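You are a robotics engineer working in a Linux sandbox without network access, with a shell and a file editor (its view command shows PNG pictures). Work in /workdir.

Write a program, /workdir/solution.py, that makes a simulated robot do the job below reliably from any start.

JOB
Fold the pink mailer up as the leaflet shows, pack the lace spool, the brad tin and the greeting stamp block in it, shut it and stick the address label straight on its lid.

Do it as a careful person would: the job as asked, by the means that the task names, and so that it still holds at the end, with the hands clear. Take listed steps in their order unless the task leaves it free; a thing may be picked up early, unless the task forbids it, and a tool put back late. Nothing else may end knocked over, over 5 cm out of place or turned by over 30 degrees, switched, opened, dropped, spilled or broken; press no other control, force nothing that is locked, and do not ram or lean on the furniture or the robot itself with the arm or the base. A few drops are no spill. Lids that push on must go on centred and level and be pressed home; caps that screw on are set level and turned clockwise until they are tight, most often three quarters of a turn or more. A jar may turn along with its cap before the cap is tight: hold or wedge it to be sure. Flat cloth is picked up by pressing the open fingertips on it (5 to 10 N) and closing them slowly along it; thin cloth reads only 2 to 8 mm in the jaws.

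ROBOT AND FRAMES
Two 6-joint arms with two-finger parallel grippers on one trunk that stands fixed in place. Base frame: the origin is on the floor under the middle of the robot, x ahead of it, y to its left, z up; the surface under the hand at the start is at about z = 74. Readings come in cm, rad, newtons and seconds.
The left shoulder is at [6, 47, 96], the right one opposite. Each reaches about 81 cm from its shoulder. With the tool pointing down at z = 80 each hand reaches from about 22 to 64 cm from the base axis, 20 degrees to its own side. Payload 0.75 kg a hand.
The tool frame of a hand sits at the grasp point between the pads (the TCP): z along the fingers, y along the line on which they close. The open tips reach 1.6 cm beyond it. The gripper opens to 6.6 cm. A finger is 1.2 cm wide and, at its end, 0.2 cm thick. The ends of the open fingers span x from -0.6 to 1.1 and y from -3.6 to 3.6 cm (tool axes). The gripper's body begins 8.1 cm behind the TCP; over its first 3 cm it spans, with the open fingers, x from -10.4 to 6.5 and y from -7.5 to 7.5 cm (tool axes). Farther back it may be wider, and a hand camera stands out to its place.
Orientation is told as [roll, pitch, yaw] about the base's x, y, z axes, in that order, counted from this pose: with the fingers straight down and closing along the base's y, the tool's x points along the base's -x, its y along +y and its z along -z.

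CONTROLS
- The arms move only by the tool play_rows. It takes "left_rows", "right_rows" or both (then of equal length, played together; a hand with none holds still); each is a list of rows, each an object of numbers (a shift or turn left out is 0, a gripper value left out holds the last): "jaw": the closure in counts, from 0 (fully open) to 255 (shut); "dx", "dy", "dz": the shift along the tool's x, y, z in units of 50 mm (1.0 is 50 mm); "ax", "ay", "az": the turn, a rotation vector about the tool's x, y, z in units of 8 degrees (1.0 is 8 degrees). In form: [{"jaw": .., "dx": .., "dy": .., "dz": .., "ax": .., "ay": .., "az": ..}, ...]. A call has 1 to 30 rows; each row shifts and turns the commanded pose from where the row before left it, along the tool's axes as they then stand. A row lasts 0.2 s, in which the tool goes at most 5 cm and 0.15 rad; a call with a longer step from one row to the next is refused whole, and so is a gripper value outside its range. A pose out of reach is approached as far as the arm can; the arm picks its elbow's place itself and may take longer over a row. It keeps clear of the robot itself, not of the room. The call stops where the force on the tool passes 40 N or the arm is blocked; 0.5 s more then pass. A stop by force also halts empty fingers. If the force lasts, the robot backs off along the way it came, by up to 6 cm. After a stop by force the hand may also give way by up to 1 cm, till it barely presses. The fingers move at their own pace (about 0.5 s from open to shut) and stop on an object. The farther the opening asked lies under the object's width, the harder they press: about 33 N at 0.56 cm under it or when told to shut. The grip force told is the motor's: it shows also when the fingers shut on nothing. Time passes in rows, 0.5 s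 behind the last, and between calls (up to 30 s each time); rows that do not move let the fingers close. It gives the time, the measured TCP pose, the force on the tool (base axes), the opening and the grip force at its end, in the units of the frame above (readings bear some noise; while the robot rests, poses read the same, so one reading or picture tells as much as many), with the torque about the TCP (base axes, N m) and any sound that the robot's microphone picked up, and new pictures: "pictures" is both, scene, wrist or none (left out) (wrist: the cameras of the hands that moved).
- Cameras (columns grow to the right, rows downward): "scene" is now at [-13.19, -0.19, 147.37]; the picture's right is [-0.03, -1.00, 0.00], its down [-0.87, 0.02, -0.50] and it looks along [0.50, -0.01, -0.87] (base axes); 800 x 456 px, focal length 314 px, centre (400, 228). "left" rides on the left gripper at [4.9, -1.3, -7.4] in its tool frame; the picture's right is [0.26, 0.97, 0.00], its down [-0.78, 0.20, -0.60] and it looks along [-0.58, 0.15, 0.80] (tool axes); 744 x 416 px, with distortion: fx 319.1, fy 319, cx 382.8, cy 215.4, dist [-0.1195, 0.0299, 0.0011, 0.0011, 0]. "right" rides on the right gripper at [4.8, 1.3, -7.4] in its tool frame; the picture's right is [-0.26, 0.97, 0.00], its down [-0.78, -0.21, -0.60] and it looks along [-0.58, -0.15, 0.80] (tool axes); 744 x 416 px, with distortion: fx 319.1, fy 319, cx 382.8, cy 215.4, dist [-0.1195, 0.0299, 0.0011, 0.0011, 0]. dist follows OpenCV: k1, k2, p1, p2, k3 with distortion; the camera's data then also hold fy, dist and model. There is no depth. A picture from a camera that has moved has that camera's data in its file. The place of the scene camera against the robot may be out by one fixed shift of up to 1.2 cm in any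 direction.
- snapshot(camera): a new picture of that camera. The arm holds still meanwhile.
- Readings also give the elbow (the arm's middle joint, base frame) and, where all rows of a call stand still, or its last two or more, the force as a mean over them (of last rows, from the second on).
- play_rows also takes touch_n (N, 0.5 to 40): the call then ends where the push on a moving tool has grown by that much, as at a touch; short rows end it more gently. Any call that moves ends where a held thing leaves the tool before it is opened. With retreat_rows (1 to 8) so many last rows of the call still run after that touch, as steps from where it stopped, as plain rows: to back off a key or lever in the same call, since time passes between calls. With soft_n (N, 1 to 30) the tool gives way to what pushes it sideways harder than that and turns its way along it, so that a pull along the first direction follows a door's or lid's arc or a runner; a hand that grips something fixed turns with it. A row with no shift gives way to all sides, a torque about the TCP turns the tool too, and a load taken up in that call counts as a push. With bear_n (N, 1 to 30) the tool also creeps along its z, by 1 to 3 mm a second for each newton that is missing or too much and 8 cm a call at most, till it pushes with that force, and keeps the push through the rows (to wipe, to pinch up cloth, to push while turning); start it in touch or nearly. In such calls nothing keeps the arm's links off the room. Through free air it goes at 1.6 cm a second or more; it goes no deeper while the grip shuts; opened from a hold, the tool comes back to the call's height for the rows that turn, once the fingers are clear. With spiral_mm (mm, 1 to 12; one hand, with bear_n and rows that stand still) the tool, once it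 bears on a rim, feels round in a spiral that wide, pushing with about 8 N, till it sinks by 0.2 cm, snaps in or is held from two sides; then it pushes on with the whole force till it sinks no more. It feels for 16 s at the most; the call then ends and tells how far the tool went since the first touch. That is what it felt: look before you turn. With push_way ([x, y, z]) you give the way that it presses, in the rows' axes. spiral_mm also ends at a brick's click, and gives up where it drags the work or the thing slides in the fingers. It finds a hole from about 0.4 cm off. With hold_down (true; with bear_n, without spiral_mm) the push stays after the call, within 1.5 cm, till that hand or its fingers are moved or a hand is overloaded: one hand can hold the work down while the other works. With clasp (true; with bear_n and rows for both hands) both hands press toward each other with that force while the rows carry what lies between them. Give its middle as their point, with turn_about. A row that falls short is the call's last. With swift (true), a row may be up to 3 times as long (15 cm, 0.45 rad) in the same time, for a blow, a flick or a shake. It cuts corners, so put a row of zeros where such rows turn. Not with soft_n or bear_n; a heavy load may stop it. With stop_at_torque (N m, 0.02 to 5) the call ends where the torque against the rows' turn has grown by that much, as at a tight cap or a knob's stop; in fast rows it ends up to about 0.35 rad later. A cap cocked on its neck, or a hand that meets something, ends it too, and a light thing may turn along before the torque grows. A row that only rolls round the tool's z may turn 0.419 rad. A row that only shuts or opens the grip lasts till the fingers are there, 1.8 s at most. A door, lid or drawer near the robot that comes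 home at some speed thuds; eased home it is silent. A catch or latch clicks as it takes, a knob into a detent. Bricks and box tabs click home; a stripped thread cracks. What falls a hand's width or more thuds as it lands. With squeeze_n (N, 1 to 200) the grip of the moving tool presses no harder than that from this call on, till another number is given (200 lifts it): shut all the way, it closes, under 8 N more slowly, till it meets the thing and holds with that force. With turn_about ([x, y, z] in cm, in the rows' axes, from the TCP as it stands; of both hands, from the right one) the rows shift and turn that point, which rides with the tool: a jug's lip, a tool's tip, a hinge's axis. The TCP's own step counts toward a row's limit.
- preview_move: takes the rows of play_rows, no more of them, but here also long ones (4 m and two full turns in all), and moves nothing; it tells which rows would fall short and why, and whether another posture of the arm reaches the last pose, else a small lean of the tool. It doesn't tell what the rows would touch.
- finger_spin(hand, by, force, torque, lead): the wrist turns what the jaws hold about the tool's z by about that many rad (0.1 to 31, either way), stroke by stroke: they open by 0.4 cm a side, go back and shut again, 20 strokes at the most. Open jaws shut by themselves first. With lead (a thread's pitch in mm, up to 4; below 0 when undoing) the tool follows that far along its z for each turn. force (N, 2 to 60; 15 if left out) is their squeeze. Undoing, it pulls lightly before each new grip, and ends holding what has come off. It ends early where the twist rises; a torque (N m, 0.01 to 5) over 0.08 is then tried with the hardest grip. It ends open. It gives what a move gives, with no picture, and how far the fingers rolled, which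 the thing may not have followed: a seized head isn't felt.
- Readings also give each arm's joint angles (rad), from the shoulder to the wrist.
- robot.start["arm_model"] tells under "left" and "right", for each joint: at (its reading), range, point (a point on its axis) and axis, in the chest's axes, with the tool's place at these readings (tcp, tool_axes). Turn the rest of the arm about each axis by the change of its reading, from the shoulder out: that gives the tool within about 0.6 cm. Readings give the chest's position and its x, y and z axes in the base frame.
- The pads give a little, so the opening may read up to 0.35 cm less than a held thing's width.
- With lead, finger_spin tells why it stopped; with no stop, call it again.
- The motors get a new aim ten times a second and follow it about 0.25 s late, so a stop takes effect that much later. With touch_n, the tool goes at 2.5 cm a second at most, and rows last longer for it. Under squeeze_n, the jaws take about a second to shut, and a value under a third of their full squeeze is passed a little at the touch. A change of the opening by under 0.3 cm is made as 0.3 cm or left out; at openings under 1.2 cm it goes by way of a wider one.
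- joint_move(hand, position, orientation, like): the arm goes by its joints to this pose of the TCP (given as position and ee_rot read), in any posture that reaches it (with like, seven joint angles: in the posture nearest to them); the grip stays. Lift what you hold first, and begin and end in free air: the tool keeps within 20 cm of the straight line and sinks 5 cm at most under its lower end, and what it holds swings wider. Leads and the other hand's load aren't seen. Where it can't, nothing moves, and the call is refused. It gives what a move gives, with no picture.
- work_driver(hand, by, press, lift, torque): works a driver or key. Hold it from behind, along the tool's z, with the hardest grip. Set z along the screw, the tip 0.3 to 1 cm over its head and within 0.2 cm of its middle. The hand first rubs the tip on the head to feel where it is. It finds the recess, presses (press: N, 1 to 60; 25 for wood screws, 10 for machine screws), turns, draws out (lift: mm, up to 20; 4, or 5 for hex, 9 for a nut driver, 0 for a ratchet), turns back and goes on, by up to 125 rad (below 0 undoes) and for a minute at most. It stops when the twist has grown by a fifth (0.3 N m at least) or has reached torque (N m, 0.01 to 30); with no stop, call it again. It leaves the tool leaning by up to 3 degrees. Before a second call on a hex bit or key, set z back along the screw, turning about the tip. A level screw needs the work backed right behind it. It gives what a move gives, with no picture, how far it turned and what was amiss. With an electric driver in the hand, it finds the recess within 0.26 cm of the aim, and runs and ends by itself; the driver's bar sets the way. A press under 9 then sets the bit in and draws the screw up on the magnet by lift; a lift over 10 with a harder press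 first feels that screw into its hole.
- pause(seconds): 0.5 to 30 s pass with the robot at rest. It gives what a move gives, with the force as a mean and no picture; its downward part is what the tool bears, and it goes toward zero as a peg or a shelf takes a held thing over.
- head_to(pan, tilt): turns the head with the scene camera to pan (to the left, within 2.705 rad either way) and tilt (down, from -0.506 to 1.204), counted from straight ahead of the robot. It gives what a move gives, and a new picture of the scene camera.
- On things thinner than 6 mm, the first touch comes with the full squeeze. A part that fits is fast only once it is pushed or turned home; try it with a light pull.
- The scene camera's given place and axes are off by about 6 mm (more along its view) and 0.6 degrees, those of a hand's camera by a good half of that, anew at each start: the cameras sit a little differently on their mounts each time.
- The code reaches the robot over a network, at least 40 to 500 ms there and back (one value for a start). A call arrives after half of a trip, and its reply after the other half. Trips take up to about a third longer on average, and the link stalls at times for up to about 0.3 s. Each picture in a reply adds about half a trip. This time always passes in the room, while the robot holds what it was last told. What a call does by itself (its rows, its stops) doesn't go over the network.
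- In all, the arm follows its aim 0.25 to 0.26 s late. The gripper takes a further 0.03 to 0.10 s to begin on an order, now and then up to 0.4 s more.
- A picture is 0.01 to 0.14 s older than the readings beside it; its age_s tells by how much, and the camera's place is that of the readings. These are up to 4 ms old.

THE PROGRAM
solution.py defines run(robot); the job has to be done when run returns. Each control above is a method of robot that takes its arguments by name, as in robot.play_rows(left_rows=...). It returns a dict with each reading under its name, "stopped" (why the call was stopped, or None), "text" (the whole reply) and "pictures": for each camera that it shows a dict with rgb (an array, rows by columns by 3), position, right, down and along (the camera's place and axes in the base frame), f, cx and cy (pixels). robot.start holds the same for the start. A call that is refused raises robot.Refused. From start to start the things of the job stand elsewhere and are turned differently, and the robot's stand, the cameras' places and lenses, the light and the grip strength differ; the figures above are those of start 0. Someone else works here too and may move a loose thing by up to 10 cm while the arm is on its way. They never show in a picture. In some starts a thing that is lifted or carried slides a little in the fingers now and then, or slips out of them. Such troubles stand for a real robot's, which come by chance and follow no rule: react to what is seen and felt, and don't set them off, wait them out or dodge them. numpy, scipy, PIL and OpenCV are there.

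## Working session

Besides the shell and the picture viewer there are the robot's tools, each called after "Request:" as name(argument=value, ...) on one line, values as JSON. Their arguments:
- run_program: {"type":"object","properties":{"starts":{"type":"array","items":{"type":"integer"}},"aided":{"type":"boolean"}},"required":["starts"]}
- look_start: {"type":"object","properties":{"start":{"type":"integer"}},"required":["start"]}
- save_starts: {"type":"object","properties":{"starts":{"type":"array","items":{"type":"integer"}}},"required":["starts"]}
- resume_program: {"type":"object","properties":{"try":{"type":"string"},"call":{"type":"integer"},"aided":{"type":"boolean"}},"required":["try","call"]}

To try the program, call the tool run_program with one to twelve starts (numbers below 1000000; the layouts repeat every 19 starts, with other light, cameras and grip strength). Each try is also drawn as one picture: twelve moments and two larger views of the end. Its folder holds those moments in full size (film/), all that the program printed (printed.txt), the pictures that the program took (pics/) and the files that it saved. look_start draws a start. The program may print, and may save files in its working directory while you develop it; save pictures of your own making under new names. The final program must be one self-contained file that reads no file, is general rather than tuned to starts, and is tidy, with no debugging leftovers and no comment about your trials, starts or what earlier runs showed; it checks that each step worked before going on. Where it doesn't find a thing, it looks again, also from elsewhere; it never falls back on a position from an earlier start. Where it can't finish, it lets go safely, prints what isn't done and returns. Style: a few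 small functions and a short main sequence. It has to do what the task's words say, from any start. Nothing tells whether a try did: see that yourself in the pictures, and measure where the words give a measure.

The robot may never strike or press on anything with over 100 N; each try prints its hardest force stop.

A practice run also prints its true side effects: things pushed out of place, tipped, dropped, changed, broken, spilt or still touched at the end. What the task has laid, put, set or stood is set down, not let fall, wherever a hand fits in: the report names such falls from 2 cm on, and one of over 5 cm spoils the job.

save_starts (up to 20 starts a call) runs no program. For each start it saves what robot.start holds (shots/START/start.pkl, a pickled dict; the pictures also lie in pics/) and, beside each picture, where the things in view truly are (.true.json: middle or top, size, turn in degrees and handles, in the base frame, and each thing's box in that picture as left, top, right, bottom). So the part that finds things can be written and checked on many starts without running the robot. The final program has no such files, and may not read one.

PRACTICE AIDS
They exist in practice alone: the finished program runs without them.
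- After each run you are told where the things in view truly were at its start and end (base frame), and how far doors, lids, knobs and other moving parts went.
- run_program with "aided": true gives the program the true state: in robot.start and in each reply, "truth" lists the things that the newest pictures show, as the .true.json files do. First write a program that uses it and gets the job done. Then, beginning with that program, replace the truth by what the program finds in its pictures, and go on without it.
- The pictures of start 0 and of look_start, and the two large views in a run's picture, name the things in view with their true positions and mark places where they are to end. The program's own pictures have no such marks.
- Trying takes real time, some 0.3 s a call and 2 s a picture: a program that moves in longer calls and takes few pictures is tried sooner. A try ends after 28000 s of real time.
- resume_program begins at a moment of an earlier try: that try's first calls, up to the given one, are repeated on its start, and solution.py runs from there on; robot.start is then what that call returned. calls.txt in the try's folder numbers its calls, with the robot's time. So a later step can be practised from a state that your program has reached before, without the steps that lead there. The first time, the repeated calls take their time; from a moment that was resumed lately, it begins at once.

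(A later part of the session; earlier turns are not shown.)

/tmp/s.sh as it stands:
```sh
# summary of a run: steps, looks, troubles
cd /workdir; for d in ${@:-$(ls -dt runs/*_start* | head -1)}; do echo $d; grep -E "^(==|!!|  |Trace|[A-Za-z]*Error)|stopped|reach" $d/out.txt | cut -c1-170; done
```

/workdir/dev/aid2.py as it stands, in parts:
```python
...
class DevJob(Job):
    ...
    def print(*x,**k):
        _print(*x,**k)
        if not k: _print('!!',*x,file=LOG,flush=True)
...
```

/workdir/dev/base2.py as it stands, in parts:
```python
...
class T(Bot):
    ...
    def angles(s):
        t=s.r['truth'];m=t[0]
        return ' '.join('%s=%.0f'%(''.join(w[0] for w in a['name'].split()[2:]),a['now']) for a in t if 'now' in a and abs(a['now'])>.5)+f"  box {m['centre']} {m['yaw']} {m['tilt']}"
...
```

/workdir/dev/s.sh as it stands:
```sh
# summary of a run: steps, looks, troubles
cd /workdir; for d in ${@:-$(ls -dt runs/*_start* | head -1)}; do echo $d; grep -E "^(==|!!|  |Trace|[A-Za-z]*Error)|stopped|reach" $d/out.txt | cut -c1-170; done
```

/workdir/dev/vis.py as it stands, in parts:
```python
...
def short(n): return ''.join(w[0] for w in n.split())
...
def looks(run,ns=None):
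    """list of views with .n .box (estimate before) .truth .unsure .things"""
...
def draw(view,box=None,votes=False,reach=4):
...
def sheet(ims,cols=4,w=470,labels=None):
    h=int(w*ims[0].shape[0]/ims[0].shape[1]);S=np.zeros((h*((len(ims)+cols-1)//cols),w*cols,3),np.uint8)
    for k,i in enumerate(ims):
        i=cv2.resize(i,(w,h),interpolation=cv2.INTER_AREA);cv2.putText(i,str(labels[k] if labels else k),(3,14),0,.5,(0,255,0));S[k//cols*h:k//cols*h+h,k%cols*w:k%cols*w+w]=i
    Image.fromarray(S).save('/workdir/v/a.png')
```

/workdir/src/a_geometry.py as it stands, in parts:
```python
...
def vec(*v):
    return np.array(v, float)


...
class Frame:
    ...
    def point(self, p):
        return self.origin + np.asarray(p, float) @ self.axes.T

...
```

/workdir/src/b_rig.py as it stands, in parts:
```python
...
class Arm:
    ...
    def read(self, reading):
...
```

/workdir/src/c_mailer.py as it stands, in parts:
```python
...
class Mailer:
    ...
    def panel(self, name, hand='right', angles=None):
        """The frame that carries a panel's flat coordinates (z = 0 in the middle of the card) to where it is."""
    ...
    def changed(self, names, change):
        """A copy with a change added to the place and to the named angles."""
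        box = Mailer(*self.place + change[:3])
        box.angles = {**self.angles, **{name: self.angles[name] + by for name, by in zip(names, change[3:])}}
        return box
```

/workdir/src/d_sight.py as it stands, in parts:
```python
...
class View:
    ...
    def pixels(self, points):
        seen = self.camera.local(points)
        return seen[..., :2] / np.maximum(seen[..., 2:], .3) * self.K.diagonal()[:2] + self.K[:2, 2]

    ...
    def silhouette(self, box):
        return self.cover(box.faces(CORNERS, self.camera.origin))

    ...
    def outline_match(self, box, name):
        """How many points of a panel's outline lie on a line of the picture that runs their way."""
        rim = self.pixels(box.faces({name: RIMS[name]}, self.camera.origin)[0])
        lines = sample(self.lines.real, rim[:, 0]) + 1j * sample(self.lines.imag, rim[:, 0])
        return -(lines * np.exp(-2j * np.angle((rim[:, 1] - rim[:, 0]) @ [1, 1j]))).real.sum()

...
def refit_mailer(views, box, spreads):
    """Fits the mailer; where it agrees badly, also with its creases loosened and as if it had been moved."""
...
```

```bash
cd /workdir && cp dev/final_093.py solution.py; for s in 63 69; do sh /tmp/s.sh runs/094_start$s | sed -n '/== 4/,$p' | head -40; done
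```

```text
== 4 the right back ear from call 114
  116 look r a0.97 [0.1 -0.5 -0.5] 
  118 look r a0.97 [0.1 -0.5 -0.5] 
  121 look r a0.95 [0.1 -0.5 -0.6] 
  128 look r a0.96 [0.1 -0.5 -0.4] rbe=28/26
  135 look r a0.94 [0.1 -0.5 -0.5] rbe=54/90
!! the right back ear: the right back ear springs back too far
  141 look lr a0.95 [0.1 -0.5 -0.2] rbe=54/90
  143 look r a0.96 [0.1 -0.5 -0.4] rbe=54/90
  146 look r a0.94 [0.1 -0.4 -0.4] rbe=54/90
  153 look r a0.94 [0.1 -0.5 -0.4] rbe=54/95
!! the right back ear: the right back ear springs back too far
  159 look lr a0.95 [0 -0.5 -0.3] rbe=54/95
  161 look r a0.96 [0.1 -0.5 -0.4] rbe=54/95
  164 look r a0.95 [0.1 -0.5 -0.5] rbe=54/95
  171 look r a0.95 [0.1 -0.5 -0.4] rbe=54/96
!! the right back ear: the right back ear springs back too far
  177 look lr a0.94 [0.1 -0.5 -0.3] rbe=54/96
  179 look r a0.96 [0.1 -0.5 -0.4] rbe=54/96
  182 look r a0.95 [0.2 -0.4 -0.5] rbe=54/96
  189 look r a0.96 [0.1 -0.5 -0.5] rbe=54/96
!! the right back ear: the right back ear springs back too far
!! NOT DONE the right back ear
== 4 the right back ear from call 102
  104 look r a0.99 [-0.1 -0.1 0] 
  106 look r a0.98 [-0.1 -0.1 -0.1] 
  109 look r a0.97 [-0.1 -0.1 -0.1] 
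  116 look r a0.94 [-0.1 -0.1 -0.1] rbe=25/23
  123 look r a0.97 [-0.1 -0.1 -0.1] rbe=94/90
== end at call 123
```

View /workdir/runs/093_start65/film.png

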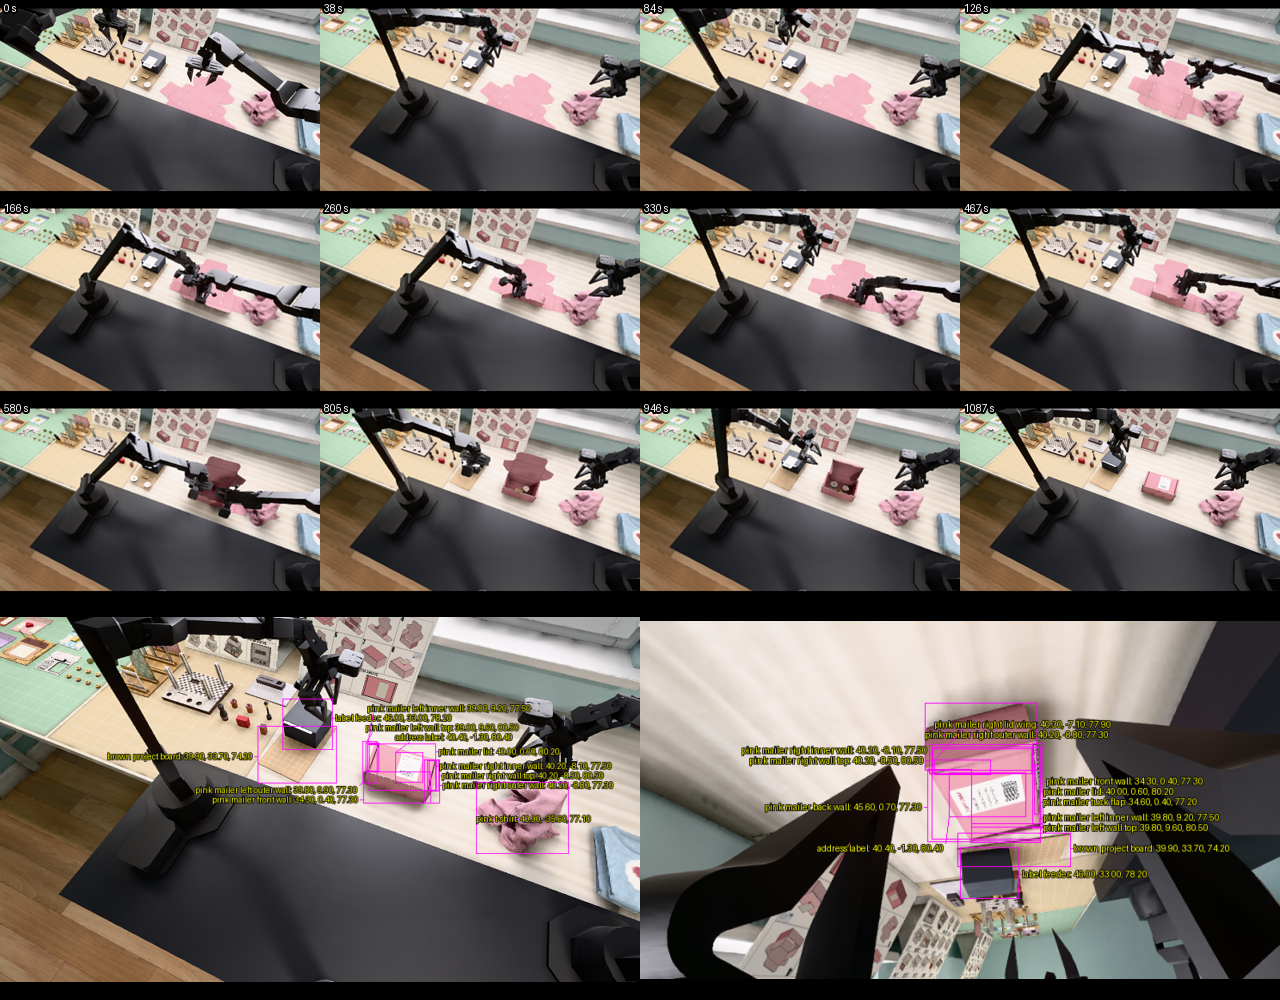

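```bash
cd /workdir && cmp solution.py dev/final_093.py && wc -l solution.py && cat dev/vis.py && cat src/c_mailer.py src/d_sight.py
```

```text
1598 solution.py
import glob,pickle,time,sys
exec(''.join(open(f).read() for f in sorted(glob.glob('/workdir/src/[a-g]_*.py'))))
np.set_printoptions(precision=2,suppress=True,linewidth=170)
from PIL import Image
def short(n): return ''.join(w[0] for w in n.split())
class Rec: pass
def looks(run,ns=None):
    """list of views with .n .box (estimate before) .truth .unsure .things"""
    out=[]
    for d in pickle.load(open(f'/workdir/runs/{run}/looks.pkl','rb')):
        if ns is not None and d['n'] not in ns: continue
        arms={}
        for h in HANDS: arms[h]=Arm.__new__(Arm);arms[h].__dict__=dict(d['arms'][h])
        pic=dict(d['pic']);pic['rgb']=cv2.imdecode(pic['rgb'],1)
        v=View(pic,arms[d['hand']],arms[OTHER[d['hand']]]);v.n=d['n'];v.hand=d['hand'];v.unsure=d['unsure'];v.things=d['things'];v.pic=pic;v.other=arms[OTHER[d['hand']]]
        v.box=Mailer(0,0,0);v.box.__dict__=pickle.loads(d['box'])
        T=d['ang'];v.truth=None
        if 'box' in T:
            v.truth=Mailer(*T['box'][:3]);v.truth.angles.update({n:a for n,a in T.items() if n!='box'})
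        out.append(v)
    return out
def draw(view,box=None,votes=False,reach=4):
    im=view.rgb.copy();im[~view.clear]=im[~view.clear]*.6+(0,0,60)
    if votes: im=np.dstack([128+127*view.votes]*3)
    im=np.ascontiguousarray(im.astype(np.uint8))
    if box is not None:
        for f in box.faces(CORNERS,view.camera.origin): cv2.polylines(im,[np.int32(16*np.clip(view.pixels(f),-1e4,1e4))],True,(0,90,255),1,cv2.LINE_AA,4)
        if reach:
            for p in view.edges(box,reach).pixels: cv2.circle(im,np.int32(16*p),24,(0,200,0),-1,cv2.LINE_AA,4)
    return im
def sheet(ims,cols=4,w=470,labels=None):
    h=int(w*ims[0].shape[0]/ims[0].shape[1]);S=np.zeros((h*((len(ims)+cols-1)//cols),w*cols,3),np.uint8)
    for k,i in enumerate(ims):
        i=cv2.resize(i,(w,h),interpolation=cv2.INTER_AREA);cv2.putText(i,str(labels[k] if labels else k),(3,14),0,.5,(0,255,0));S[k//cols*h:k//cols*h+h,k%cols*w:k%cols*w+w]=i
    Image.fromarray(S).save('/workdir/v/a.png')


# ---------------------------------------------------------------- the mailer

CARD = .3
HALF_WIDTH, HALF_DEPTH, WALL = 9.33, 5.65, 6.33
EAR_X, EAR, SIDE_END, TOP_END, INNER_END = 9.0, 5.26, 15.65, 16.3, 22.45
LID_Y, TUCK_Y, WING_X = 11.94, 22.94, 8.22

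Panel = namedtuple('Panel', 'parent pivot axis outline')


def blank_panels():
    """The blank lying flat, x to the right and y toward the lid. Angles count toward the shut box."""
    def mirrored(half):
        return half + [(-x, y) for x, y in reversed(half)]

    def both_ends(half):
        return half + [(x, -y) for x, y in reversed(half)]

    panels = {
        'base': Panel(None, (0, 0), (1, 0), mirrored([(HALF_WIDTH, -HALF_DEPTH), (HALF_WIDTH, HALF_DEPTH)])),
        'front wall': Panel('base', (0, -HALF_DEPTH), (-1, 0), mirrored([(EAR_X, -11.98), (EAR_X, -HALF_DEPTH)])),
        'back wall': Panel('base', (0, HALF_DEPTH), (1, 0), mirrored([(EAR_X, HALF_DEPTH), (EAR_X, LID_Y)])),
        'lid': Panel('back wall', (0, LID_Y), (1, 0), mirrored([(WING_X, LID_Y), (WING_X, TUCK_Y)])),
        'tuck flap': Panel('lid', (0, TUCK_Y), (1, 0),
                           mirrored([(7.75, TUCK_Y), (7.75, 26.6), (7.2, 28), (5.75, 28.57)]))}
    ear = [(EAR_X, 5.9), (EAR_X + EAR, 5.9), (EAR_X + EAR, 10.17), (11.63, 11.66), (EAR_X, 11.66)]
    wing = [(WING_X, 12.2), (10.58, 13.04), (12.51, 15.09), (13.6, 16.9), (13.6, 20.37), (WING_X, 22.25)]
    for hand, s in SIGN.items():
        for name, parent, x, outline in (
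                ('front ear', 'front wall', EAR_X, [(x, -y) for x, y in reversed(ear)]),
                ('back ear', 'back wall', EAR_X, ear),
                ('outer wall', 'base', HALF_WIDTH, both_ends([(HALF_WIDTH, -5.65), (SIDE_END, -5.65)])),
                ('wall top', hand + ' outer wall', SIDE_END, both_ends([(SIDE_END, -5.4), (TOP_END, -5.4)])),
                ('inner wall', hand + ' wall top', TOP_END, both_ends([(TOP_END, -5.4), (INNER_END, -5.11)])),
                ('lid wing', 'lid', WING_X, wing)):
            panels[f'{hand} {name}'] = Panel(parent, (s * x, 0), (0, -s), [(s * u, y) for u, y in outline][::s])
    return panels


PANELS = blank_panels()


def along_outline(outline, step=.5):
    """Evenly spread points on a closed outline, each with a neighbour a little farther on."""
    pairs = []
    for a, b in zip(np.array(outline, float), np.roll(outline, -1, 0)):
        n = max(1, int(np.linalg.norm(b - a) / step))
        pairs += [(a + (b - a) * t, a + (b - a) * (t + .1 / n)) for t in (np.arange(n) + .5) / n]
    return np.array(pairs)


CORNERS = {name: np.array(panel.outline, float) for name, panel in PANELS.items()}
RIMS = {name: along_outline(panel.outline) for name, panel in PANELS.items()}


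class Mailer:
    """Where the mailer lies and how far each crease is folded (degrees)."""

    def __init__(self, x, y, yaw):
        self.place = vec(x, y, yaw)
        self.angles = {name: 0. for name in PANELS if name != 'base'}

    def frame(self, hand='right'):
        """The floor of the box on the table, with x toward the side of that hand."""
        return Frame([*self.place[:2], TABLE], rot_z(np.radians(self.place[2])) * [SIGN[hand], 1, 1])

    def panel(self, name, hand='right', angles=None):
        """The frame that carries a panel's flat coordinates (z = 0 in the middle of the card) to where it is."""
        angles = {**self.angles, **(angles or {})}
        origin, axes = np.zeros(3), np.eye(3)
        while name != 'base':
            pivot = vec(*PANELS[name].pivot, 0)
            fold = turn(vec(*PANELS[name].axis, 0) * np.radians(angles[name]))
            origin, axes, name = pivot + fold @ (origin - pivot), fold @ axes, PANELS[name].parent
        floor = self.frame()
        return Frame(floor.point(origin + [0, 0, CARD / 2]), floor.axes @ axes * [SIGN[hand], 1, 1])

    def faces(self, shapes, eye):
        """Flat points of each panel, carried onto its face that is turned to an eye."""
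        frames = {name: self.panel(name) for name in shapes}
        return [frame.point((0, 0, np.copysign(CARD / 2, frame.local(eye)[2]))) + shapes[name] @ frame.axes[:, :2].T
                for name, frame in frames.items()]

    def changed(self, names, change):
        """A copy with a change added to the place and to the named angles."""
        box = Mailer(*self.place + change[:3])
        box.angles = {**self.angles, **{name: self.angles[name] + by for name, by in zip(names, change[3:])}}
        return box


# ---------------------------------------------------------------- seeing the mailer

class View:
    """A picture from a hand, freed of distortion, with what each pixel says for or against the mailer."""

    def __init__(self, picture, arm, other):
        K = np.array([[picture['f'], 0, picture['cx']], [0, picture['fy'], picture['cy']], [0, 0, 1]])
        height, width, _ = picture['rgb'].shape
        self.K = K + [[0, 0, 52], [0, 0, 32], [0, 0, 0]]
        maps = cv2.initUndistortRectifyMap(K, np.array(picture['dist'], float), None, self.K, (width + 104, height + 64), cv2.CV_32FC1)
        self.rgb = cv2.remap(picture['rgb'], *maps, cv2.INTER_LINEAR).astype(np.float32)
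        self.arm, self.q, (p, R) = arm, arm.q, arm.pose
        self.mount = Frame(R.T @ (picture['position'] - p), R.T @ np.column_stack([picture[k] for k in ('right', 'down', 'along')]))
        self.locate()
        robot = self.cover([DECK, *arm.body()[:2], *other.body()], convex=True) | (self.rgb.max(2) == 0)
        self.clear = cv2.dilate(robot, np.ones((13, 13))) == 0
        smooth = cv2.GaussianBlur(self.rgb, (0, 0), .8)
        glare = np.clip(smooth[..., 0] / 8 - 30.5, 0, 1) * np.clip(55 / (256 - smooth[..., 1]) - 1, 0, 3)
        self.pink, bright = smooth @ np.float32([1, -2, 1]) / (smooth.sum(2) + 30) * (1 + glare), smooth.max(2) > 75
        self.pink -= min(.05, np.percentile(self.pink[bright], 25))
        self.votes = np.clip((self.pink - .06) / .035, -1, 1) * (self.clear & (bright | (self.pink > .25)))
        slope = squared_slope(self.rgb, 1.3) * self.clear
        self.lines = slope / (abs(slope) + .025 ** 2)

    def locate(self):
        """Works out where the camera was, by the arm's calibration."""
        (p, R), error = self.arm.true_pose(self.q), self.arm.mount
        self.camera = Frame(p + R @ (self.mount.origin + error[:3]), R @ turn(error[3:]) @ self.mount.axes)

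    def pixels(self, points):
        seen = self.camera.local(points)
        return seen[..., :2] / np.maximum(seen[..., 2:], .3) * self.K.diagonal()[:2] + self.K[:2, 2]

    def cover(self, shapes, convex=False):
        """The pixels that some polygons, or the hulls of some sets of points, take up."""
        mask = np.zeros(self.rgb.shape[:2], np.uint8)
        for shape in shapes:
            if convex:
                shape = shape[self.camera.local(shape)[:, 2] > .3]
            if len(shape):
                corners = np.int32(16 * np.clip(self.pixels(shape), -2e4, 2e4))
                cv2.fillPoly(mask, [cv2.convexHull(corners) if convex else corners], 1, shift=4)
        return mask

    def silhouette(self, box):
        return self.cover(box.faces(CORNERS, self.camera.origin))

    def rim(self, box):
        return self.pixels(np.vstack(box.faces(RIMS, self.camera.origin)))

    def outline_match(self, box, name):
        """How many points of a panel's outline lie on a line of the picture that runs their way."""
        rim = self.pixels(box.faces({name: RIMS[name]}, self.camera.origin)[0])
        lines = sample(self.lines.real, rim[:, 0]) + 1j * sample(self.lines.imag, rim[:, 0])
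        return -(lines * np.exp(-2j * np.angle((rim[:, 1] - rim[:, 0]) @ [1, 1j]))).real.sum()

    def edges(self, box, reach):
        """Pairs points of the mailer's expected silhouette with colour edges within some pixels of them."""
        rim, mask = self.rim(box), self.silhouette(box)
        points, normals = rim[:, 0], (rim[:, 1] - rim[:, 0]) @ [[0, 1], [-1, 0]]
        normals /= np.linalg.norm(normals, axis=1, keepdims=True) + 1e-9
        normals *= np.where(sample(mask, points + 3 * normals) > .5, -1, 1)[:, None]
        steps = np.arange(-reach - 5, reach + 6)
        lines = points[:, None] + steps[:, None] * normals[:, None]
        pink, votes, inside = (sample(image, lines) for image in (self.pink, self.votes, mask))
        before, after = inside[:, reach + 2] > .5, inside[:, reach + 8:reach + 11].max(1) < .5
        outer = before & after & (abs(votes[:, [reach + 1, reach + 10]]).min(1) > .1)
        drop = pink[:, 4:-6] - pink[:, 6:-4]
        merit = np.minimum(drop, .05) * (votes[:, 1:-9] > .3) * (votes[:, 10:] < -.3) + .01 * drop
        best = np.clip((merit * np.exp(-.5 * (steps[5:-5] / reach) ** 2)).argmax(1), 1, 2 * reach - 1)
        rows = np.flatnonzero(outer & (merit[np.arange(len(best)), best] > .012))
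        near = np.clip(best[rows, None] + np.arange(-2, 3), 0, 2 * reach)
        weights = np.maximum(drop[rows[:, None], near], 0) ** 2
        offsets = (weights * near).sum(1) / weights.sum(1) - reach
        return Edges(rows, points[rows] + offsets[:, None] * normals[rows], normals[rows], outer.sum())

    def misses(self, box, edges):
        return ((self.rim(box)[edges.rows, 0] - edges.pixels) * edges.normals).sum(1)


Edges = namedtuple('Edges', 'rows pixels normals expected')


def sample(image, pixels):
    return map_coordinates(image, [pixels[..., 1], pixels[..., 0]], order=1, output=np.float32)


def squared_slope(rgb, blur):
    """The slope of a picture's brightness as complex numbers, squared so that both signs of a line count alike."""
    light = cv2.GaussianBlur(np.log(rgb + 10), (0, 0), blur)
    return ((np.gradient(light, axis=1) + 1j * np.gradient(light, axis=0)) ** 2).mean(2)


def agreement(views, box):
    """The share of the mailer's silhouette, where that can be seen, that lies on colour edges."""
    edges = [view.edges(box, 4) for view in views]
    hits = sum((abs(view.misses(box, found)) < 2.5).sum() for view, found in zip(views, edges))
    return hits / max(40, sum(found.expected for found in edges))


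def search_mailer(views, box, span, spins):
    """Tries the mailer, folded as it is, at all places and turns about its last one; gives the best of them."""
    grid = np.mgrid[-span:span + 1, -span:span + 1, :1].reshape(3, -1).T
    inner = {name: .85 * rim[::4, 0] + .15 * rim[:, 0].mean(0) for name, rim in RIMS.items()}
    trials = []
    for spin in spins:
        points = np.vstack(box.changed((), vec(0, 0, spin)).faces(inner, views[0].camera.origin)) + grid[:, None]
        votes = sum(sample(view.votes, view.pixels(points)) for view in views)
        score = np.minimum(votes, 3 * votes).sum(1)
        trials.append((score.max(), *grid[score.argmax(), :2], spin))
    return box.changed((), vec(*max(trials)[1:]))


def fit_mailer(views, box, spreads):
    """Fits the mailer's place and angles to the views: first by area, then by edges. Spreads tell how unsure the angles are."""
    names = list(spreads)
    scale = vec(1.5, 1.5, 5, *spreads.values())
    axes, unknown = np.eye(len(scale)), np.flatnonzero(scale > 5)

    def merit(x, *outlined):
        trial = box.changed(names, x * scale)
        area = sum(view.votes[view.silhouette(trial) > 0].sum() for view in views)
        return area + 30 * sum(view.outline_match(trial, name) for view in views for name in outlined) - 60 * x @ x

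    def settle(start, reach):
        edges = [view.edges(box.changed(names, start * scale), reach) for view in views]

        def misses(x):
            trial = box.changed(names, x * scale)
            pixels = [view.misses(trial, found) / max(1, reach / 4) for view, found in zip(views, edges)]
            return np.concatenate(pixels + [x[:3], ((x - start) * scale)[3:] / 2])
        return least_squares(misses, start, loss='cauchy', f_scale=1.2, max_nfev=5).x
    x = np.zeros(len(scale))
    for steps in (np.linspace(-2, 2, 9), (-.5, -.25, 0, .25, .5)):
        for i in 0, 1, 2, *unknown:
            x = max((x + step * axes[i] for step in steps), key=merit)
    x = settle(settle(x, 12), 8)
    for i in unknown:
        x = max((x + (step - x[i]) * axes[i] for step in np.arange(-3, 3, 1.5 / scale[i])), key=lambda x: merit(x, names[i - 3]))
    return box.changed(names, settle(settle(x, 5), 4) * scale)


def refit_mailer(views, box, spreads):
    """Fits the mailer; where it agrees badly, also with its creases loosened and as if it had been moved."""
    fits = [fit_mailer(views, box, spreads)]
    if agreement(views, fits[0]) < .85:
        fits.append(fit_mailer(views, box, {name: max(spread, 10) for name, spread in spreads.items()}))
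    if agreement(views, fits[-1]) < .7:
        fits.append(fit_mailer(views, search_mailer(views, fits[0], 12, range(-32, 33, 8)), spreads))
    return max(fits, key=lambda fit: agreement(views, fit) + .08 * (fit is fits[0]))


def calibrate(arms, views, guess):
    """Finds how the joints and cameras of both arms are off, and where the blank lies, from many views of it."""
    blank = search_mailer(views, guess, 16, range(-72, 73, 8))
    scale = np.concatenate([[3, 3, 10], *[np.repeat([.04, .007, .3, .007, .25], [6, 6, 3, 3, 3])] * 2])

    def apply(x):
        for arm, values in zip(arms, (x * scale)[3:].reshape(2, -1)):
            arm.offset, arm.flex, arm.mount, arm.shift = np.split(values, [6, 12, 18])
        for view in views:
            view.locate()
        return blank.changed((), x * scale)

    def misses(x, edges, reach):
        rim = np.vstack(apply(x).faces(RIMS, views[0].camera.origin))[:, 0]
        return np.concatenate([((view.pixels(rim[found.rows]) - found.pixels) * found.normals).sum(1) * 2 / reach
                               for view, found in zip(views, edges)] + [x])
    edges = [view.edges(fit_mailer([view], search_mailer([view], blank, 7, range(-9, 10, 3)), {}), 8) for view in views]
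    x = np.zeros(len(scale))
    for reach in (16, 8, 4, 4):
        x = least_squares(misses, x, args=(edges, reach), loss='soft_l1', f_scale=.7, max_nfev=8).x
        edges = [view.edges(apply(x), reach) for view in views]
    found = apply(x)
    if sum(agreement([view], found) < .6 for view in views) > 2:
        apply(0 * x)
        raise Failed('the views of the blank do not agree')
    return found
```

```bash
cd /workdir && cat src/f_job.py src/g_steps.py src/h_run.py
```

```text
# ---------------------------------------------------------------- keeping track

class Job:
    """The robot and what it knows of the things on the table."""

    def __init__(self, robot):
        self.rig, self.place, self.things = Rig(robot), vec(37.1, -6, -90), {}
        self.box, self.unsure = Mailer(*self.place), {}
        self.height, self.retries = 11, 0
        self.parked, self.holding, self.taken_from, self.moved_last = set(), set(), {}, 'left'

    def travel(self, hand, aim):
        self.parked.discard(hand)
        self.moved_last = hand
        self.rig.travel(hand, aim, self.height)

    def approach(self, hand, aim):
        """Goes to an aim at the mailer; if nothing holds that, it makes sure on the way that it has not been moved."""
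        if OTHER[hand] in self.parked:
            self.travel(hand, raised(hand, aim, self.height))
            self.watch()
        self.travel(hand, aim)

    def lookout(self, hand, y=0, z=19):
        gap = 0 if hand in self.holding else OPEN
        self.travel(hand, Mailer(*self.place).frame(hand).aim((22, y, z), down(x=-20), (1, 0, 0), gap))
        self.parked.add(hand)

    def park(self, *hands):
        """Takes hands aside, to where their cameras have the mailer in view."""
        for hand in hands:
            if hand not in self.parked:
                self.lookout(hand)

    def release(self, hand, rise=6):
        """Puts back what the hand carries, opens the fingers a little, draws them back and parks the hand."""
        arm = self.rig.arms[hand]
        self.holding.discard(hand)
        if hand in self.taken_from:
            self.travel(hand, self.taken_from.pop(hand))
        if hand not in self.parked:
            self.rig.move(hand, Aim(*arm.true_pose(), arm.aim.gap), step=.5)
            self.rig.grip(hand, min(OPEN, arm.gap + (1 if arm.gap > 1 else 2.5)))
            self.rig.move(hand, raised(hand, drawn_back(arm.aim, rise), 0))
            self.park(hand)

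    def withdraw(self):
        """Takes away the hands that hold nothing, the working one first."""
        for hand in self.moved_last, OTHER[self.moved_last]:
            if hand not in self.holding:
                with suppress(Failed, self.rig.robot.Refused):
                    self.release(hand)

    def view(self, hand):
        picture = self.rig.robot.snapshot(camera=hand)['pictures'][hand]
        return View(picture, self.rig.arms[hand], self.rig.arms[OTHER[hand]])

    def expect(self, angle, spread, *names):
        """Notes the angle that some creases should have by the next look, and how unsure that is."""
        for name in names:
            self.box.angles[name], self.unsure[name] = angle, spread

    @contextmanager
    def folding(self, name, angle, spread):
        """Frames work on a crease: however that ends, the next look measures the crease anew."""
        try:
            yield
        finally:
            self.expect(angle, spread, name)

    def look(self):
        """Finds the mailer's place and angles anew, with the cameras of the parked hands. Gives the angles."""
        spreads = {name: spread for name, spread in self.unsure.items() if spread}
        for elsewhere in (None, (-6, 25), (5, 25)):
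            for hand in sorted(self.parked) if elsewhere else ():
                self.lookout(hand, *elsewhere)
            views = [self.view(hand) for hand in sorted(self.parked)]
            box = refit_mailer(views, self.box, spreads)
            if agreement(views, box) > .5:
                self.box, self.unsure = box, dict.fromkeys(spreads, 3)
                return box.angles
        raise Failed('the mailer does not look as it should')

    def watch(self):
        """Makes sure that the mailer is still where it was."""
        known = self.box
        self.look()
        require((abs(self.box.place - known.place) < (.8, .8, 4)).all(), 'the mailer has been moved')
        self.box = known

    def in_place(self, leeway=1.):
        return (abs(self.box.place - self.place) < leeway * vec(.9, 1, 3.5)).all()

    def glance(self, hand, name, near, span):
        """Tells whether a hand sees a thing within span cm of a place, and notes where."""
        seen = spot(self.view(hand), name, level((*near[:3], 0)), span)
        if seen is not None:
            self.things[name] = vec(*near[:2] + seen[:2], near[2], seen[2])
        return seen is not None


def find(job, name):
    """Looks for a thing where it was last seen, and then from place to place over the left of the table."""
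    places = [(x, y) for y in (29, 39, 18) for x in (41, 31, 50)]
    if name in job.things:
        places.insert(0, job.things[name][:2])
    elif 'label' in job.things:
        places.insert(0, level(job.things['label']).point((0, -9, 0))[:2])
    for x, y in places:
        job.travel('left', viewpoint(level((x, y, TABLE, 0)), (0, 0), (0, 1, 0), 25))
        if job.glance('left', name, vec(x, y, LOOKS[name].bottom), 13):
            return
    raise Failed(f'the {name} is nowhere to be seen')


# ---------------------------------------------------------------- the steps

def survey(job):
    """Finds the blank, calibrates the arms by looking at it from many sides, and finds the label."""
    poses = (((11, 0, 12), (-20, -10), (1, .5, 0)), ((3, 4, 15), (-10, 10), (.4, 1, 0)), ((10, -9, 13), (-20, 20), (1, -1, 0)),
             ((10, -12, 22), (-25, 0), (0, -1, 0)), ((-2, -12, 14), (-10, 20), (-.7, -1, 0)),
             ((6, -4, 17), (-42, 0), (-1, -.3, 0)), ((14, 2, 13), (-35, -15), (0, -1, 0)))
    job.park(*HANDS)
    views = [job.view(hand) for hand in HANDS]
    for hand in HANDS:
        for tip, lean, camera in poses:
            job.travel(hand, Mailer(*job.place).frame(hand).aim(tip, down(*lean), camera, OPEN))
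            views.append(job.view(hand))
        job.park(hand)
    job.box = calibrate(list(job.rig.arms.values()), views, Mailer(*job.place - (7, 0, 0)))
    find(job, 'label')


def place_blank(job):
    """Slides the blank to where both hands can work on it, clear of the things on either side."""
    job.place[1] = np.clip(job.things['label'][1] - 34.5, -7.7, -5.8)
    for _ in range(6):
        job.park(*HANDS)
        job.look()
        if job.in_place(.8):
            return
        slide(job, job.place)
    raise Failed('the blank does not slide into place')


def repin(job, hand, **where):
    """Parks the other hand and pins the blank at a new spot, after sliding it back if it has strayed. Gives the pinning aim."""
    job.park(OTHER[hand])
    if hand not in job.parked:
        unpin(job, hand)
    job.look()
    if not job.in_place(1.2):
        place_blank(job)
    touch = pin(job, hand, **where)
    job.look()
    return touch


def check(job, hand, name, least):
    """Takes the working hand away and sees that a crease keeps some angle."""
    job.park(hand)
    require(job.look()[name] > least, f'the {name} springs back too far')


def fold_front_wall(job):
    name = 'front wall'
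    if job.look()[name] < 12:
        touch = repin(job, 'left', u=5, y=3)
        with job.folding(name, 25, 15):
            pry(job, 'right', FRONT_EDGE, WALL, 48, 15, touch)
        check(job, 'right', name, 12)
    repin(job, 'left', u=2, y=2.5, lean=33, force=(0, -4, -18))
    with job.folding(name, 95, 30), job.folding('left front ear', -35, 20), job.folding('right front ear', -35, 20):
        fold_flat(job, 'right', FRONT_CREASE, WALL, job.box.angles[name], 6 + job.retries, 152, 20)
    check(job, 'right', name, 90 - job.retries)


def fold_front_ear(job, hand):
    name = hand + ' front ear'
    repin(job, OTHER[hand], u=1, y=-3, lean=25, force=(0, 0, -19))
    with job.folding(name, 80, 40), job.folding('front wall', 85, 8):
        sweep_front_ear(job, hand)
    check(job, hand, name, 65)


def fold_back_ear(job, hand):
    name = hand + ' back ear'
    repin(job, OTHER[hand], u=1.5, y=8, lean=25)
    if job.box.angles[name] < 12:
        with job.folding(name, 25, 15):
            pry(job, hand, EAR_EDGE, EAR, 55, 7 + 2 * job.retries)
        check(job, hand, name, 12)
    with job.folding(name, 87, 30):
        fold_flat(job, hand, EAR_CREASE, EAR, job.box.angles[name], 3 + job.retries, 150, roll=-.1)
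    check(job, hand, name, 65)


def set_front_wall(job):
    repin(job, 'right', u=1.5, y=8, lean=25)
    with job.folding('front wall', 90, 6):
        square_front_wall(job, 'left')
    check(job, 'left', 'front wall', 87 - 3 * job.retries)
    unpin(job, 'right')
    job.park('right')


def fold_back_wall(job):
    name, job.height = 'back wall', 15
    if 'right' not in job.holding:
        repin(job, 'left', u=2, y=1, lean=25, force=(0, 0, -19))
        for _ in range(2):
            if overstretch('right', ear_grip(job, 'right', job.box.angles[name], 52)).any():
                with job.folding(name, 30, 15):
                    crease_back_wall(job, 'right')
                check(job, 'right', name, 15)
        with job.folding(name, 85, 20):
            raise_back_wall(job, 'right')
        if job.look()[name] > 70:
            job.holding.add('right')
    require(job.holding, 'the back wall has slipped from the fingers')
    trim_back_wall(job, 'right')


def fold_side(job, hand, steady):
    """Raises a side and rolls it over the ears, while the other hand holds the box."""
    outer, top, inner = (f'{hand} {part}' for part in ('outer wall', 'wall top', 'inner wall'))
    steady()
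    if job.box.angles[outer] < 25:
        with job.folding(outer, 42, 18):
            raise_side(job, hand)
        check(job, hand, outer, 25)
        steady()
    with job.folding(outer, 60, 20), job.folding(top, 30, 20), job.folding(inner, 30, 20):
        require(roll_side(job, hand), f'the tabs of the {hand} side have not clicked in')
    job.expect(90, 0, outer, top, inner, hand + ' front ear', hand + ' back ear', 'front wall')
    job.expect(90, 2, 'back wall')
    job.park(hand)
    job.look()


def fold_left_side(job):
    fold_side(job, 'left', lambda: trim_back_wall(job, 'right'))


def fold_right_side(job):
    if 'left' not in job.holding:
        job.look()
        hold_side(job, 'left')
        job.holding.add('left')
    job.release('right', 7)
    job.look()
    if not job.in_place(1.5):
        draw_box(job, 'left')
    fold_side(job, 'right', job.look)


def place_box(job):
    """Brings the folded box midway between the arms if it is not there, and parks both hands."""
    job.place = vec(38, 0, -90)
    for _ in range(4):
        job.park('right')
        job.look()
        if job.in_place(1.6) and not job.holding:
            return
        if 'left' not in job.holding:
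            hold_side(job, 'left')
        draw_box(job, 'left')
        job.release('left', 7)
        job.lookout('right')
    raise Failed('the box does not come into place')


def pack(job, name):
    job.height = 13
    place_box(job)
    if job.retries and lies_in_box(job, 'left', name):
        return
    for other in ITEMS:
        if other == name or other not in job.things:
            find(job, other)
    pick(job, 'left', name)
    stow(job, 'left', name)


def fold_tuck_flap(job):
    job.height = 15
    job.park(*HANDS)
    place_box(job)
    hold_front(job, 'left')
    job.look()
    job.height = 22
    with job.folding('tuck flap', 55, 25):
        twist_tuck(job, 'right')
    check(job, 'right', 'tuck flap', 35)


def fold_wing(job, hand):
    name, other = hand + ' lid wing', OTHER[hand]
    job.look()
    if other in job.parked:
        hold_front(job, other)
        job.look()
    with job.folding(name, 100, 40):
        pinch_wing(job, hand)
    let_go(job, hand, rise=6)
    job.release(other)
    check(job, hand, name, 88)


def shut_lid(job):
    job.look()
    with job.folding('lid', 80, 30), job.folding('tuck flap', 75, 15):
        lower_lid(job, 'right')
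        press_lid(job, 'right')
    check(job, 'right', 'lid', 85)
    job.expect(90, 0, 'lid', 'tuck flap', 'left lid wing', 'right lid wing')


def stick_label(job):
    job.height = 15
    if not job.holding:
        find(job, 'label')
        take_label(job, 'left')
    job.park('right')
    job.look()
    lay_label(job, 'left')


def finish_label(job):
    job.park('left')
    job.look()
    rub_label(job, 'right')
    *_, yaw = see_label(job, 'right', label_place(job.box))
    job.expect(90, 8, 'lid')
    check(job, 'right', 'lid', 85)
    require(abs(yaw) < 8, 'the label is not straight')


STEPS = [('finding the blank', survey), ('sliding it into place', place_blank), ('the front wall', fold_front_wall),
         ('the right front ear', fold_front_ear, 'right'), ('the right back ear', fold_back_ear, 'right'),
         ('the left front ear', fold_front_ear, 'left'), ('the left back ear', fold_back_ear, 'left'),
         ('squaring the front wall', set_front_wall), ('the back wall', fold_back_wall), ('the left side', fold_left_side),
         ('the right side', fold_right_side), *((f'packing the {name}', pack, name) for name in ITEMS),
         ('the tuck flap', fold_tuck_flap), ('the right wing', fold_wing, 'right'), ('the left wing', fold_wing, 'left'),
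         ('shutting the lid', shut_lid), ('the label', stick_label), ('pressing the label on', finish_label)]


def carry_out(job, task, step, *arguments):
    """Tells whether a step worked within a few tries; after each failure the hands let go."""
    for job.retries in range(4):
        try:
            step(job, *arguments)
            return True
        except (Failed, job.rig.robot.Refused) as trouble:
            print(f'{task}: {trouble}')
            job.withdraw()
    job.holding.clear()
    job.withdraw()
    return False


def run(robot):
    job = Job(robot)
    for done, step in enumerate(STEPS):
        if not carry_out(job, *step):
            print('Not done:', ', '.join(task for task, *_ in STEPS[done:]))
            return
    print('The mailer is folded, packed, shut and labelled.')
```

```bash
cd /workdir && cat > /tmp/e1.py <<'E'
exec(open('dev/vis.py').read())
vs=looks('094_start63',set(range(120,200)))
for v in vs:
    print(v.n,v.hand,{short(n):(round(v.box.angles[n]),round(v.truth.angles[n]),s) for n,s in v.unsure.items()}, v.box.place, v.truth.place)
v=[v for v in vs if v.n==135][0]
box=refit_mailer([v],v.box,{n:s for n,s in v.unsure.items() if s})
print({short(n):round(a) for n,a in box.angles.items()})
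b2=box.changed(['right back ear'],vec(0,0,0,v.truth.angles['right back ear']-box.angles['right back ear']))
c=v.pixels(box.panel('right back ear').point((11,8,0))).astype(int)
print(c)
def crop(im): 
    x0=max(0,c[0]-130);y0=max(0,c[1]-110);return im[y0:y0+220,x0:x0+260]
sheet([crop(draw(v)),crop(draw(v,box,reach=0)),crop(draw(v,b2,reach=0)),crop(draw(v,None,votes=True))],cols=2,w=600)
for a in range(30,135,3):
    t=box.changed(['right back ear'],vec(0,0,0,a-box.angles['right back ear']))
    print(a, round(float(v.votes[v.silhouette(t)>0].sum())), round(float(30*v.outline_match(t,'right back ear'))), round(60*((a-87)/30)**2))
E
python3 /tmp/e1.py
```

```text
121 right {'fw': (82, 82, 3), 'rfe': (85, 86, 3), 'lfe': (-33, -35, 3)} [ 37.27  -6.24 -87.47] [ 37.2  -5.7 -87. ]
128 right {'fw': (82, 82, 3), 'rfe': (85, 86, 3), 'lfe': (-34, -35, 3), 'rbe': (25, 26, 15)} [ 37.3   -6.23 -87.57] [ 37.2  -5.7 -87. ]
135 right {'fw': (82, 82, 3), 'rfe': (85, 86, 3), 'lfe': (-33, -35, 3), 'rbe': (87, 90, 30)} [ 37.31  -6.25 -87.41] [ 37.2  -5.7 -87. ]
140 left {'fw': (82, 82, 3), 'rfe': (85, 86, 3), 'lfe': (-34, -35, 3), 'rbe': (54, 90, 3)} [ 37.33  -6.19 -87.48] [ 37.1  -5.7 -87. ]
141 right {'fw': (82, 82, 3), 'rfe': (85, 86, 3), 'lfe': (-34, -35, 3), 'rbe': (54, 90, 3)} [ 37.33  -6.19 -87.48] [ 37.1  -5.7 -87. ]
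143 right {'fw': (82, 82, 3), 'rfe': (87, 86, 3), 'lfe': (-34, -35, 3), 'rbe': (54, 90, 3)} [ 37.16  -6.19 -87.22] [ 37.1  -5.7 -87. ]
146 right {'fw': (82, 82, 3), 'rfe': (87, 86, 3), 'lfe': (-34, -35, 3), 'rbe': (54, 90, 3)} [ 37.16  -6.19 -87.22] [ 37.1  -5.7 -87. ]
153 right {'fw': (82, 82, 3), 'rfe': (87, 86, 3), 'lfe': (-34, -35, 3), 'rbe': (87, 95, 30)} [ 37.22  -6.12 -87.44] [ 37.1  -5.7 -87. ]
158 left {'fw': (82, 82, 3), 'rfe': (87, 86, 3), 'lfe': (-34, -35, 3), 'rbe': (54, 95, 3)} [ 37.2   -6.17 -87.41] [ 37.   -5.7 -87. ]
159 right {'fw': (82, 82, 3), 'rfe': (87, 86, 3), 'lfe': (-34, -35, 3), 'rbe': (54, 95, 3)} [ 37.2   -6.17 -87.41] [ 37.   -5.7 -87. ]
161 right {'fw': (83, 82, 3), 'rfe': (88, 86, 3), 'lfe': (-34, -35, 3), 'rbe': (54, 95, 3)} [ 37.02  -6.2  -87.3 ] [ 37.   -5.7 -87. ]
164 right {'fw': (83, 82, 3), 'rfe': (88, 86, 3), 'lfe': (-34, -35, 3), 'rbe': (54, 95, 3)} [ 37.02  -6.2  -87.3 ] [ 37.   -5.7 -87. ]
171 right {'fw': (82, 82, 3), 'rfe': (88, 86, 3), 'lfe': (-34, -35, 3), 'rbe': (87, 96, 30)} [ 37.07  -6.17 -87.48] [ 37.   -5.7 -87. ]
176 left {'fw': (82, 82, 3), 'rfe': (88, 86, 3), 'lfe': (-33, -34, 3), 'rbe': (54, 96, 3)} [ 37.05  -6.2  -87.44] [ 36.9  -5.7 -87. ]
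177 right {'fw': (82, 82, 3), 'rfe': (88, 86, 3), 'lfe': (-33, -34, 3), 'rbe': (54, 96, 3)} [ 37.05  -6.2  -87.44] [ 36.9  -5.7 -87. ]
179 right {'fw': (82, 82, 3), 'rfe': (90, 86, 3), 'lfe': (-35, -34, 3), 'rbe': (54, 96, 3)} [ 36.97  -6.19 -87.26] [ 36.9  -5.7 -87. ]
182 right {'fw': (82, 82, 3), 'rfe': (90, 86, 3), 'lfe': (-35, -34, 3), 'rbe': (54, 96, 3)} [ 36.97  -6.19 -87.26] [ 36.9  -5.7 -87. ]
189 right {'fw': (82, 82, 3), 'rfe': (90, 86, 3), 'lfe': (-34, -34, 3), 'rbe': (87, 96, 30)} [ 37.06  -6.14 -87.49] [ 36.9  -5.7 -87. ]
{'fw': 82, 'bw': 0, 'l': 0, 'tf': 0, 'lfe': -34, 'lbe': 0, 'low': 0, 'lwt': 0, 'liw': 0, 'llw': 0, 'rfe': 85, 'rbe': 54, 'row': 0, 'rwt': 0, 'riw': 0, 'rlw': 0}
[362 164]
30 41799 229 217
33 42001 237 194
36 42155 244 173
39 42330 252 154
42 42506 301 135
45 42712 359 118
48 42882 432 101
51 42989 462 86
54 42947 863 73
57 42965 632 60
60 42971 433 49
63 42972 362 38
66 42963 267 29
69 42963 258 22
72 42963 307 15
75 42964 317 10
78 42962 392 5
81 42962 370 2
84 42961 382 1
87 42960 412 0
90 42980 561 1
93 42980 664 2
96 42978 515 5
99 42978 465 10
102 42991 407 15
105 42991 390 22
108 42989 364 29
111 42989 331 38
114 42989 316 49
117 42989 308 60
120 42994 299 73
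123 42994 287 86
126 42994 282 101
129 42994 287 118
132 42994 300 135
```

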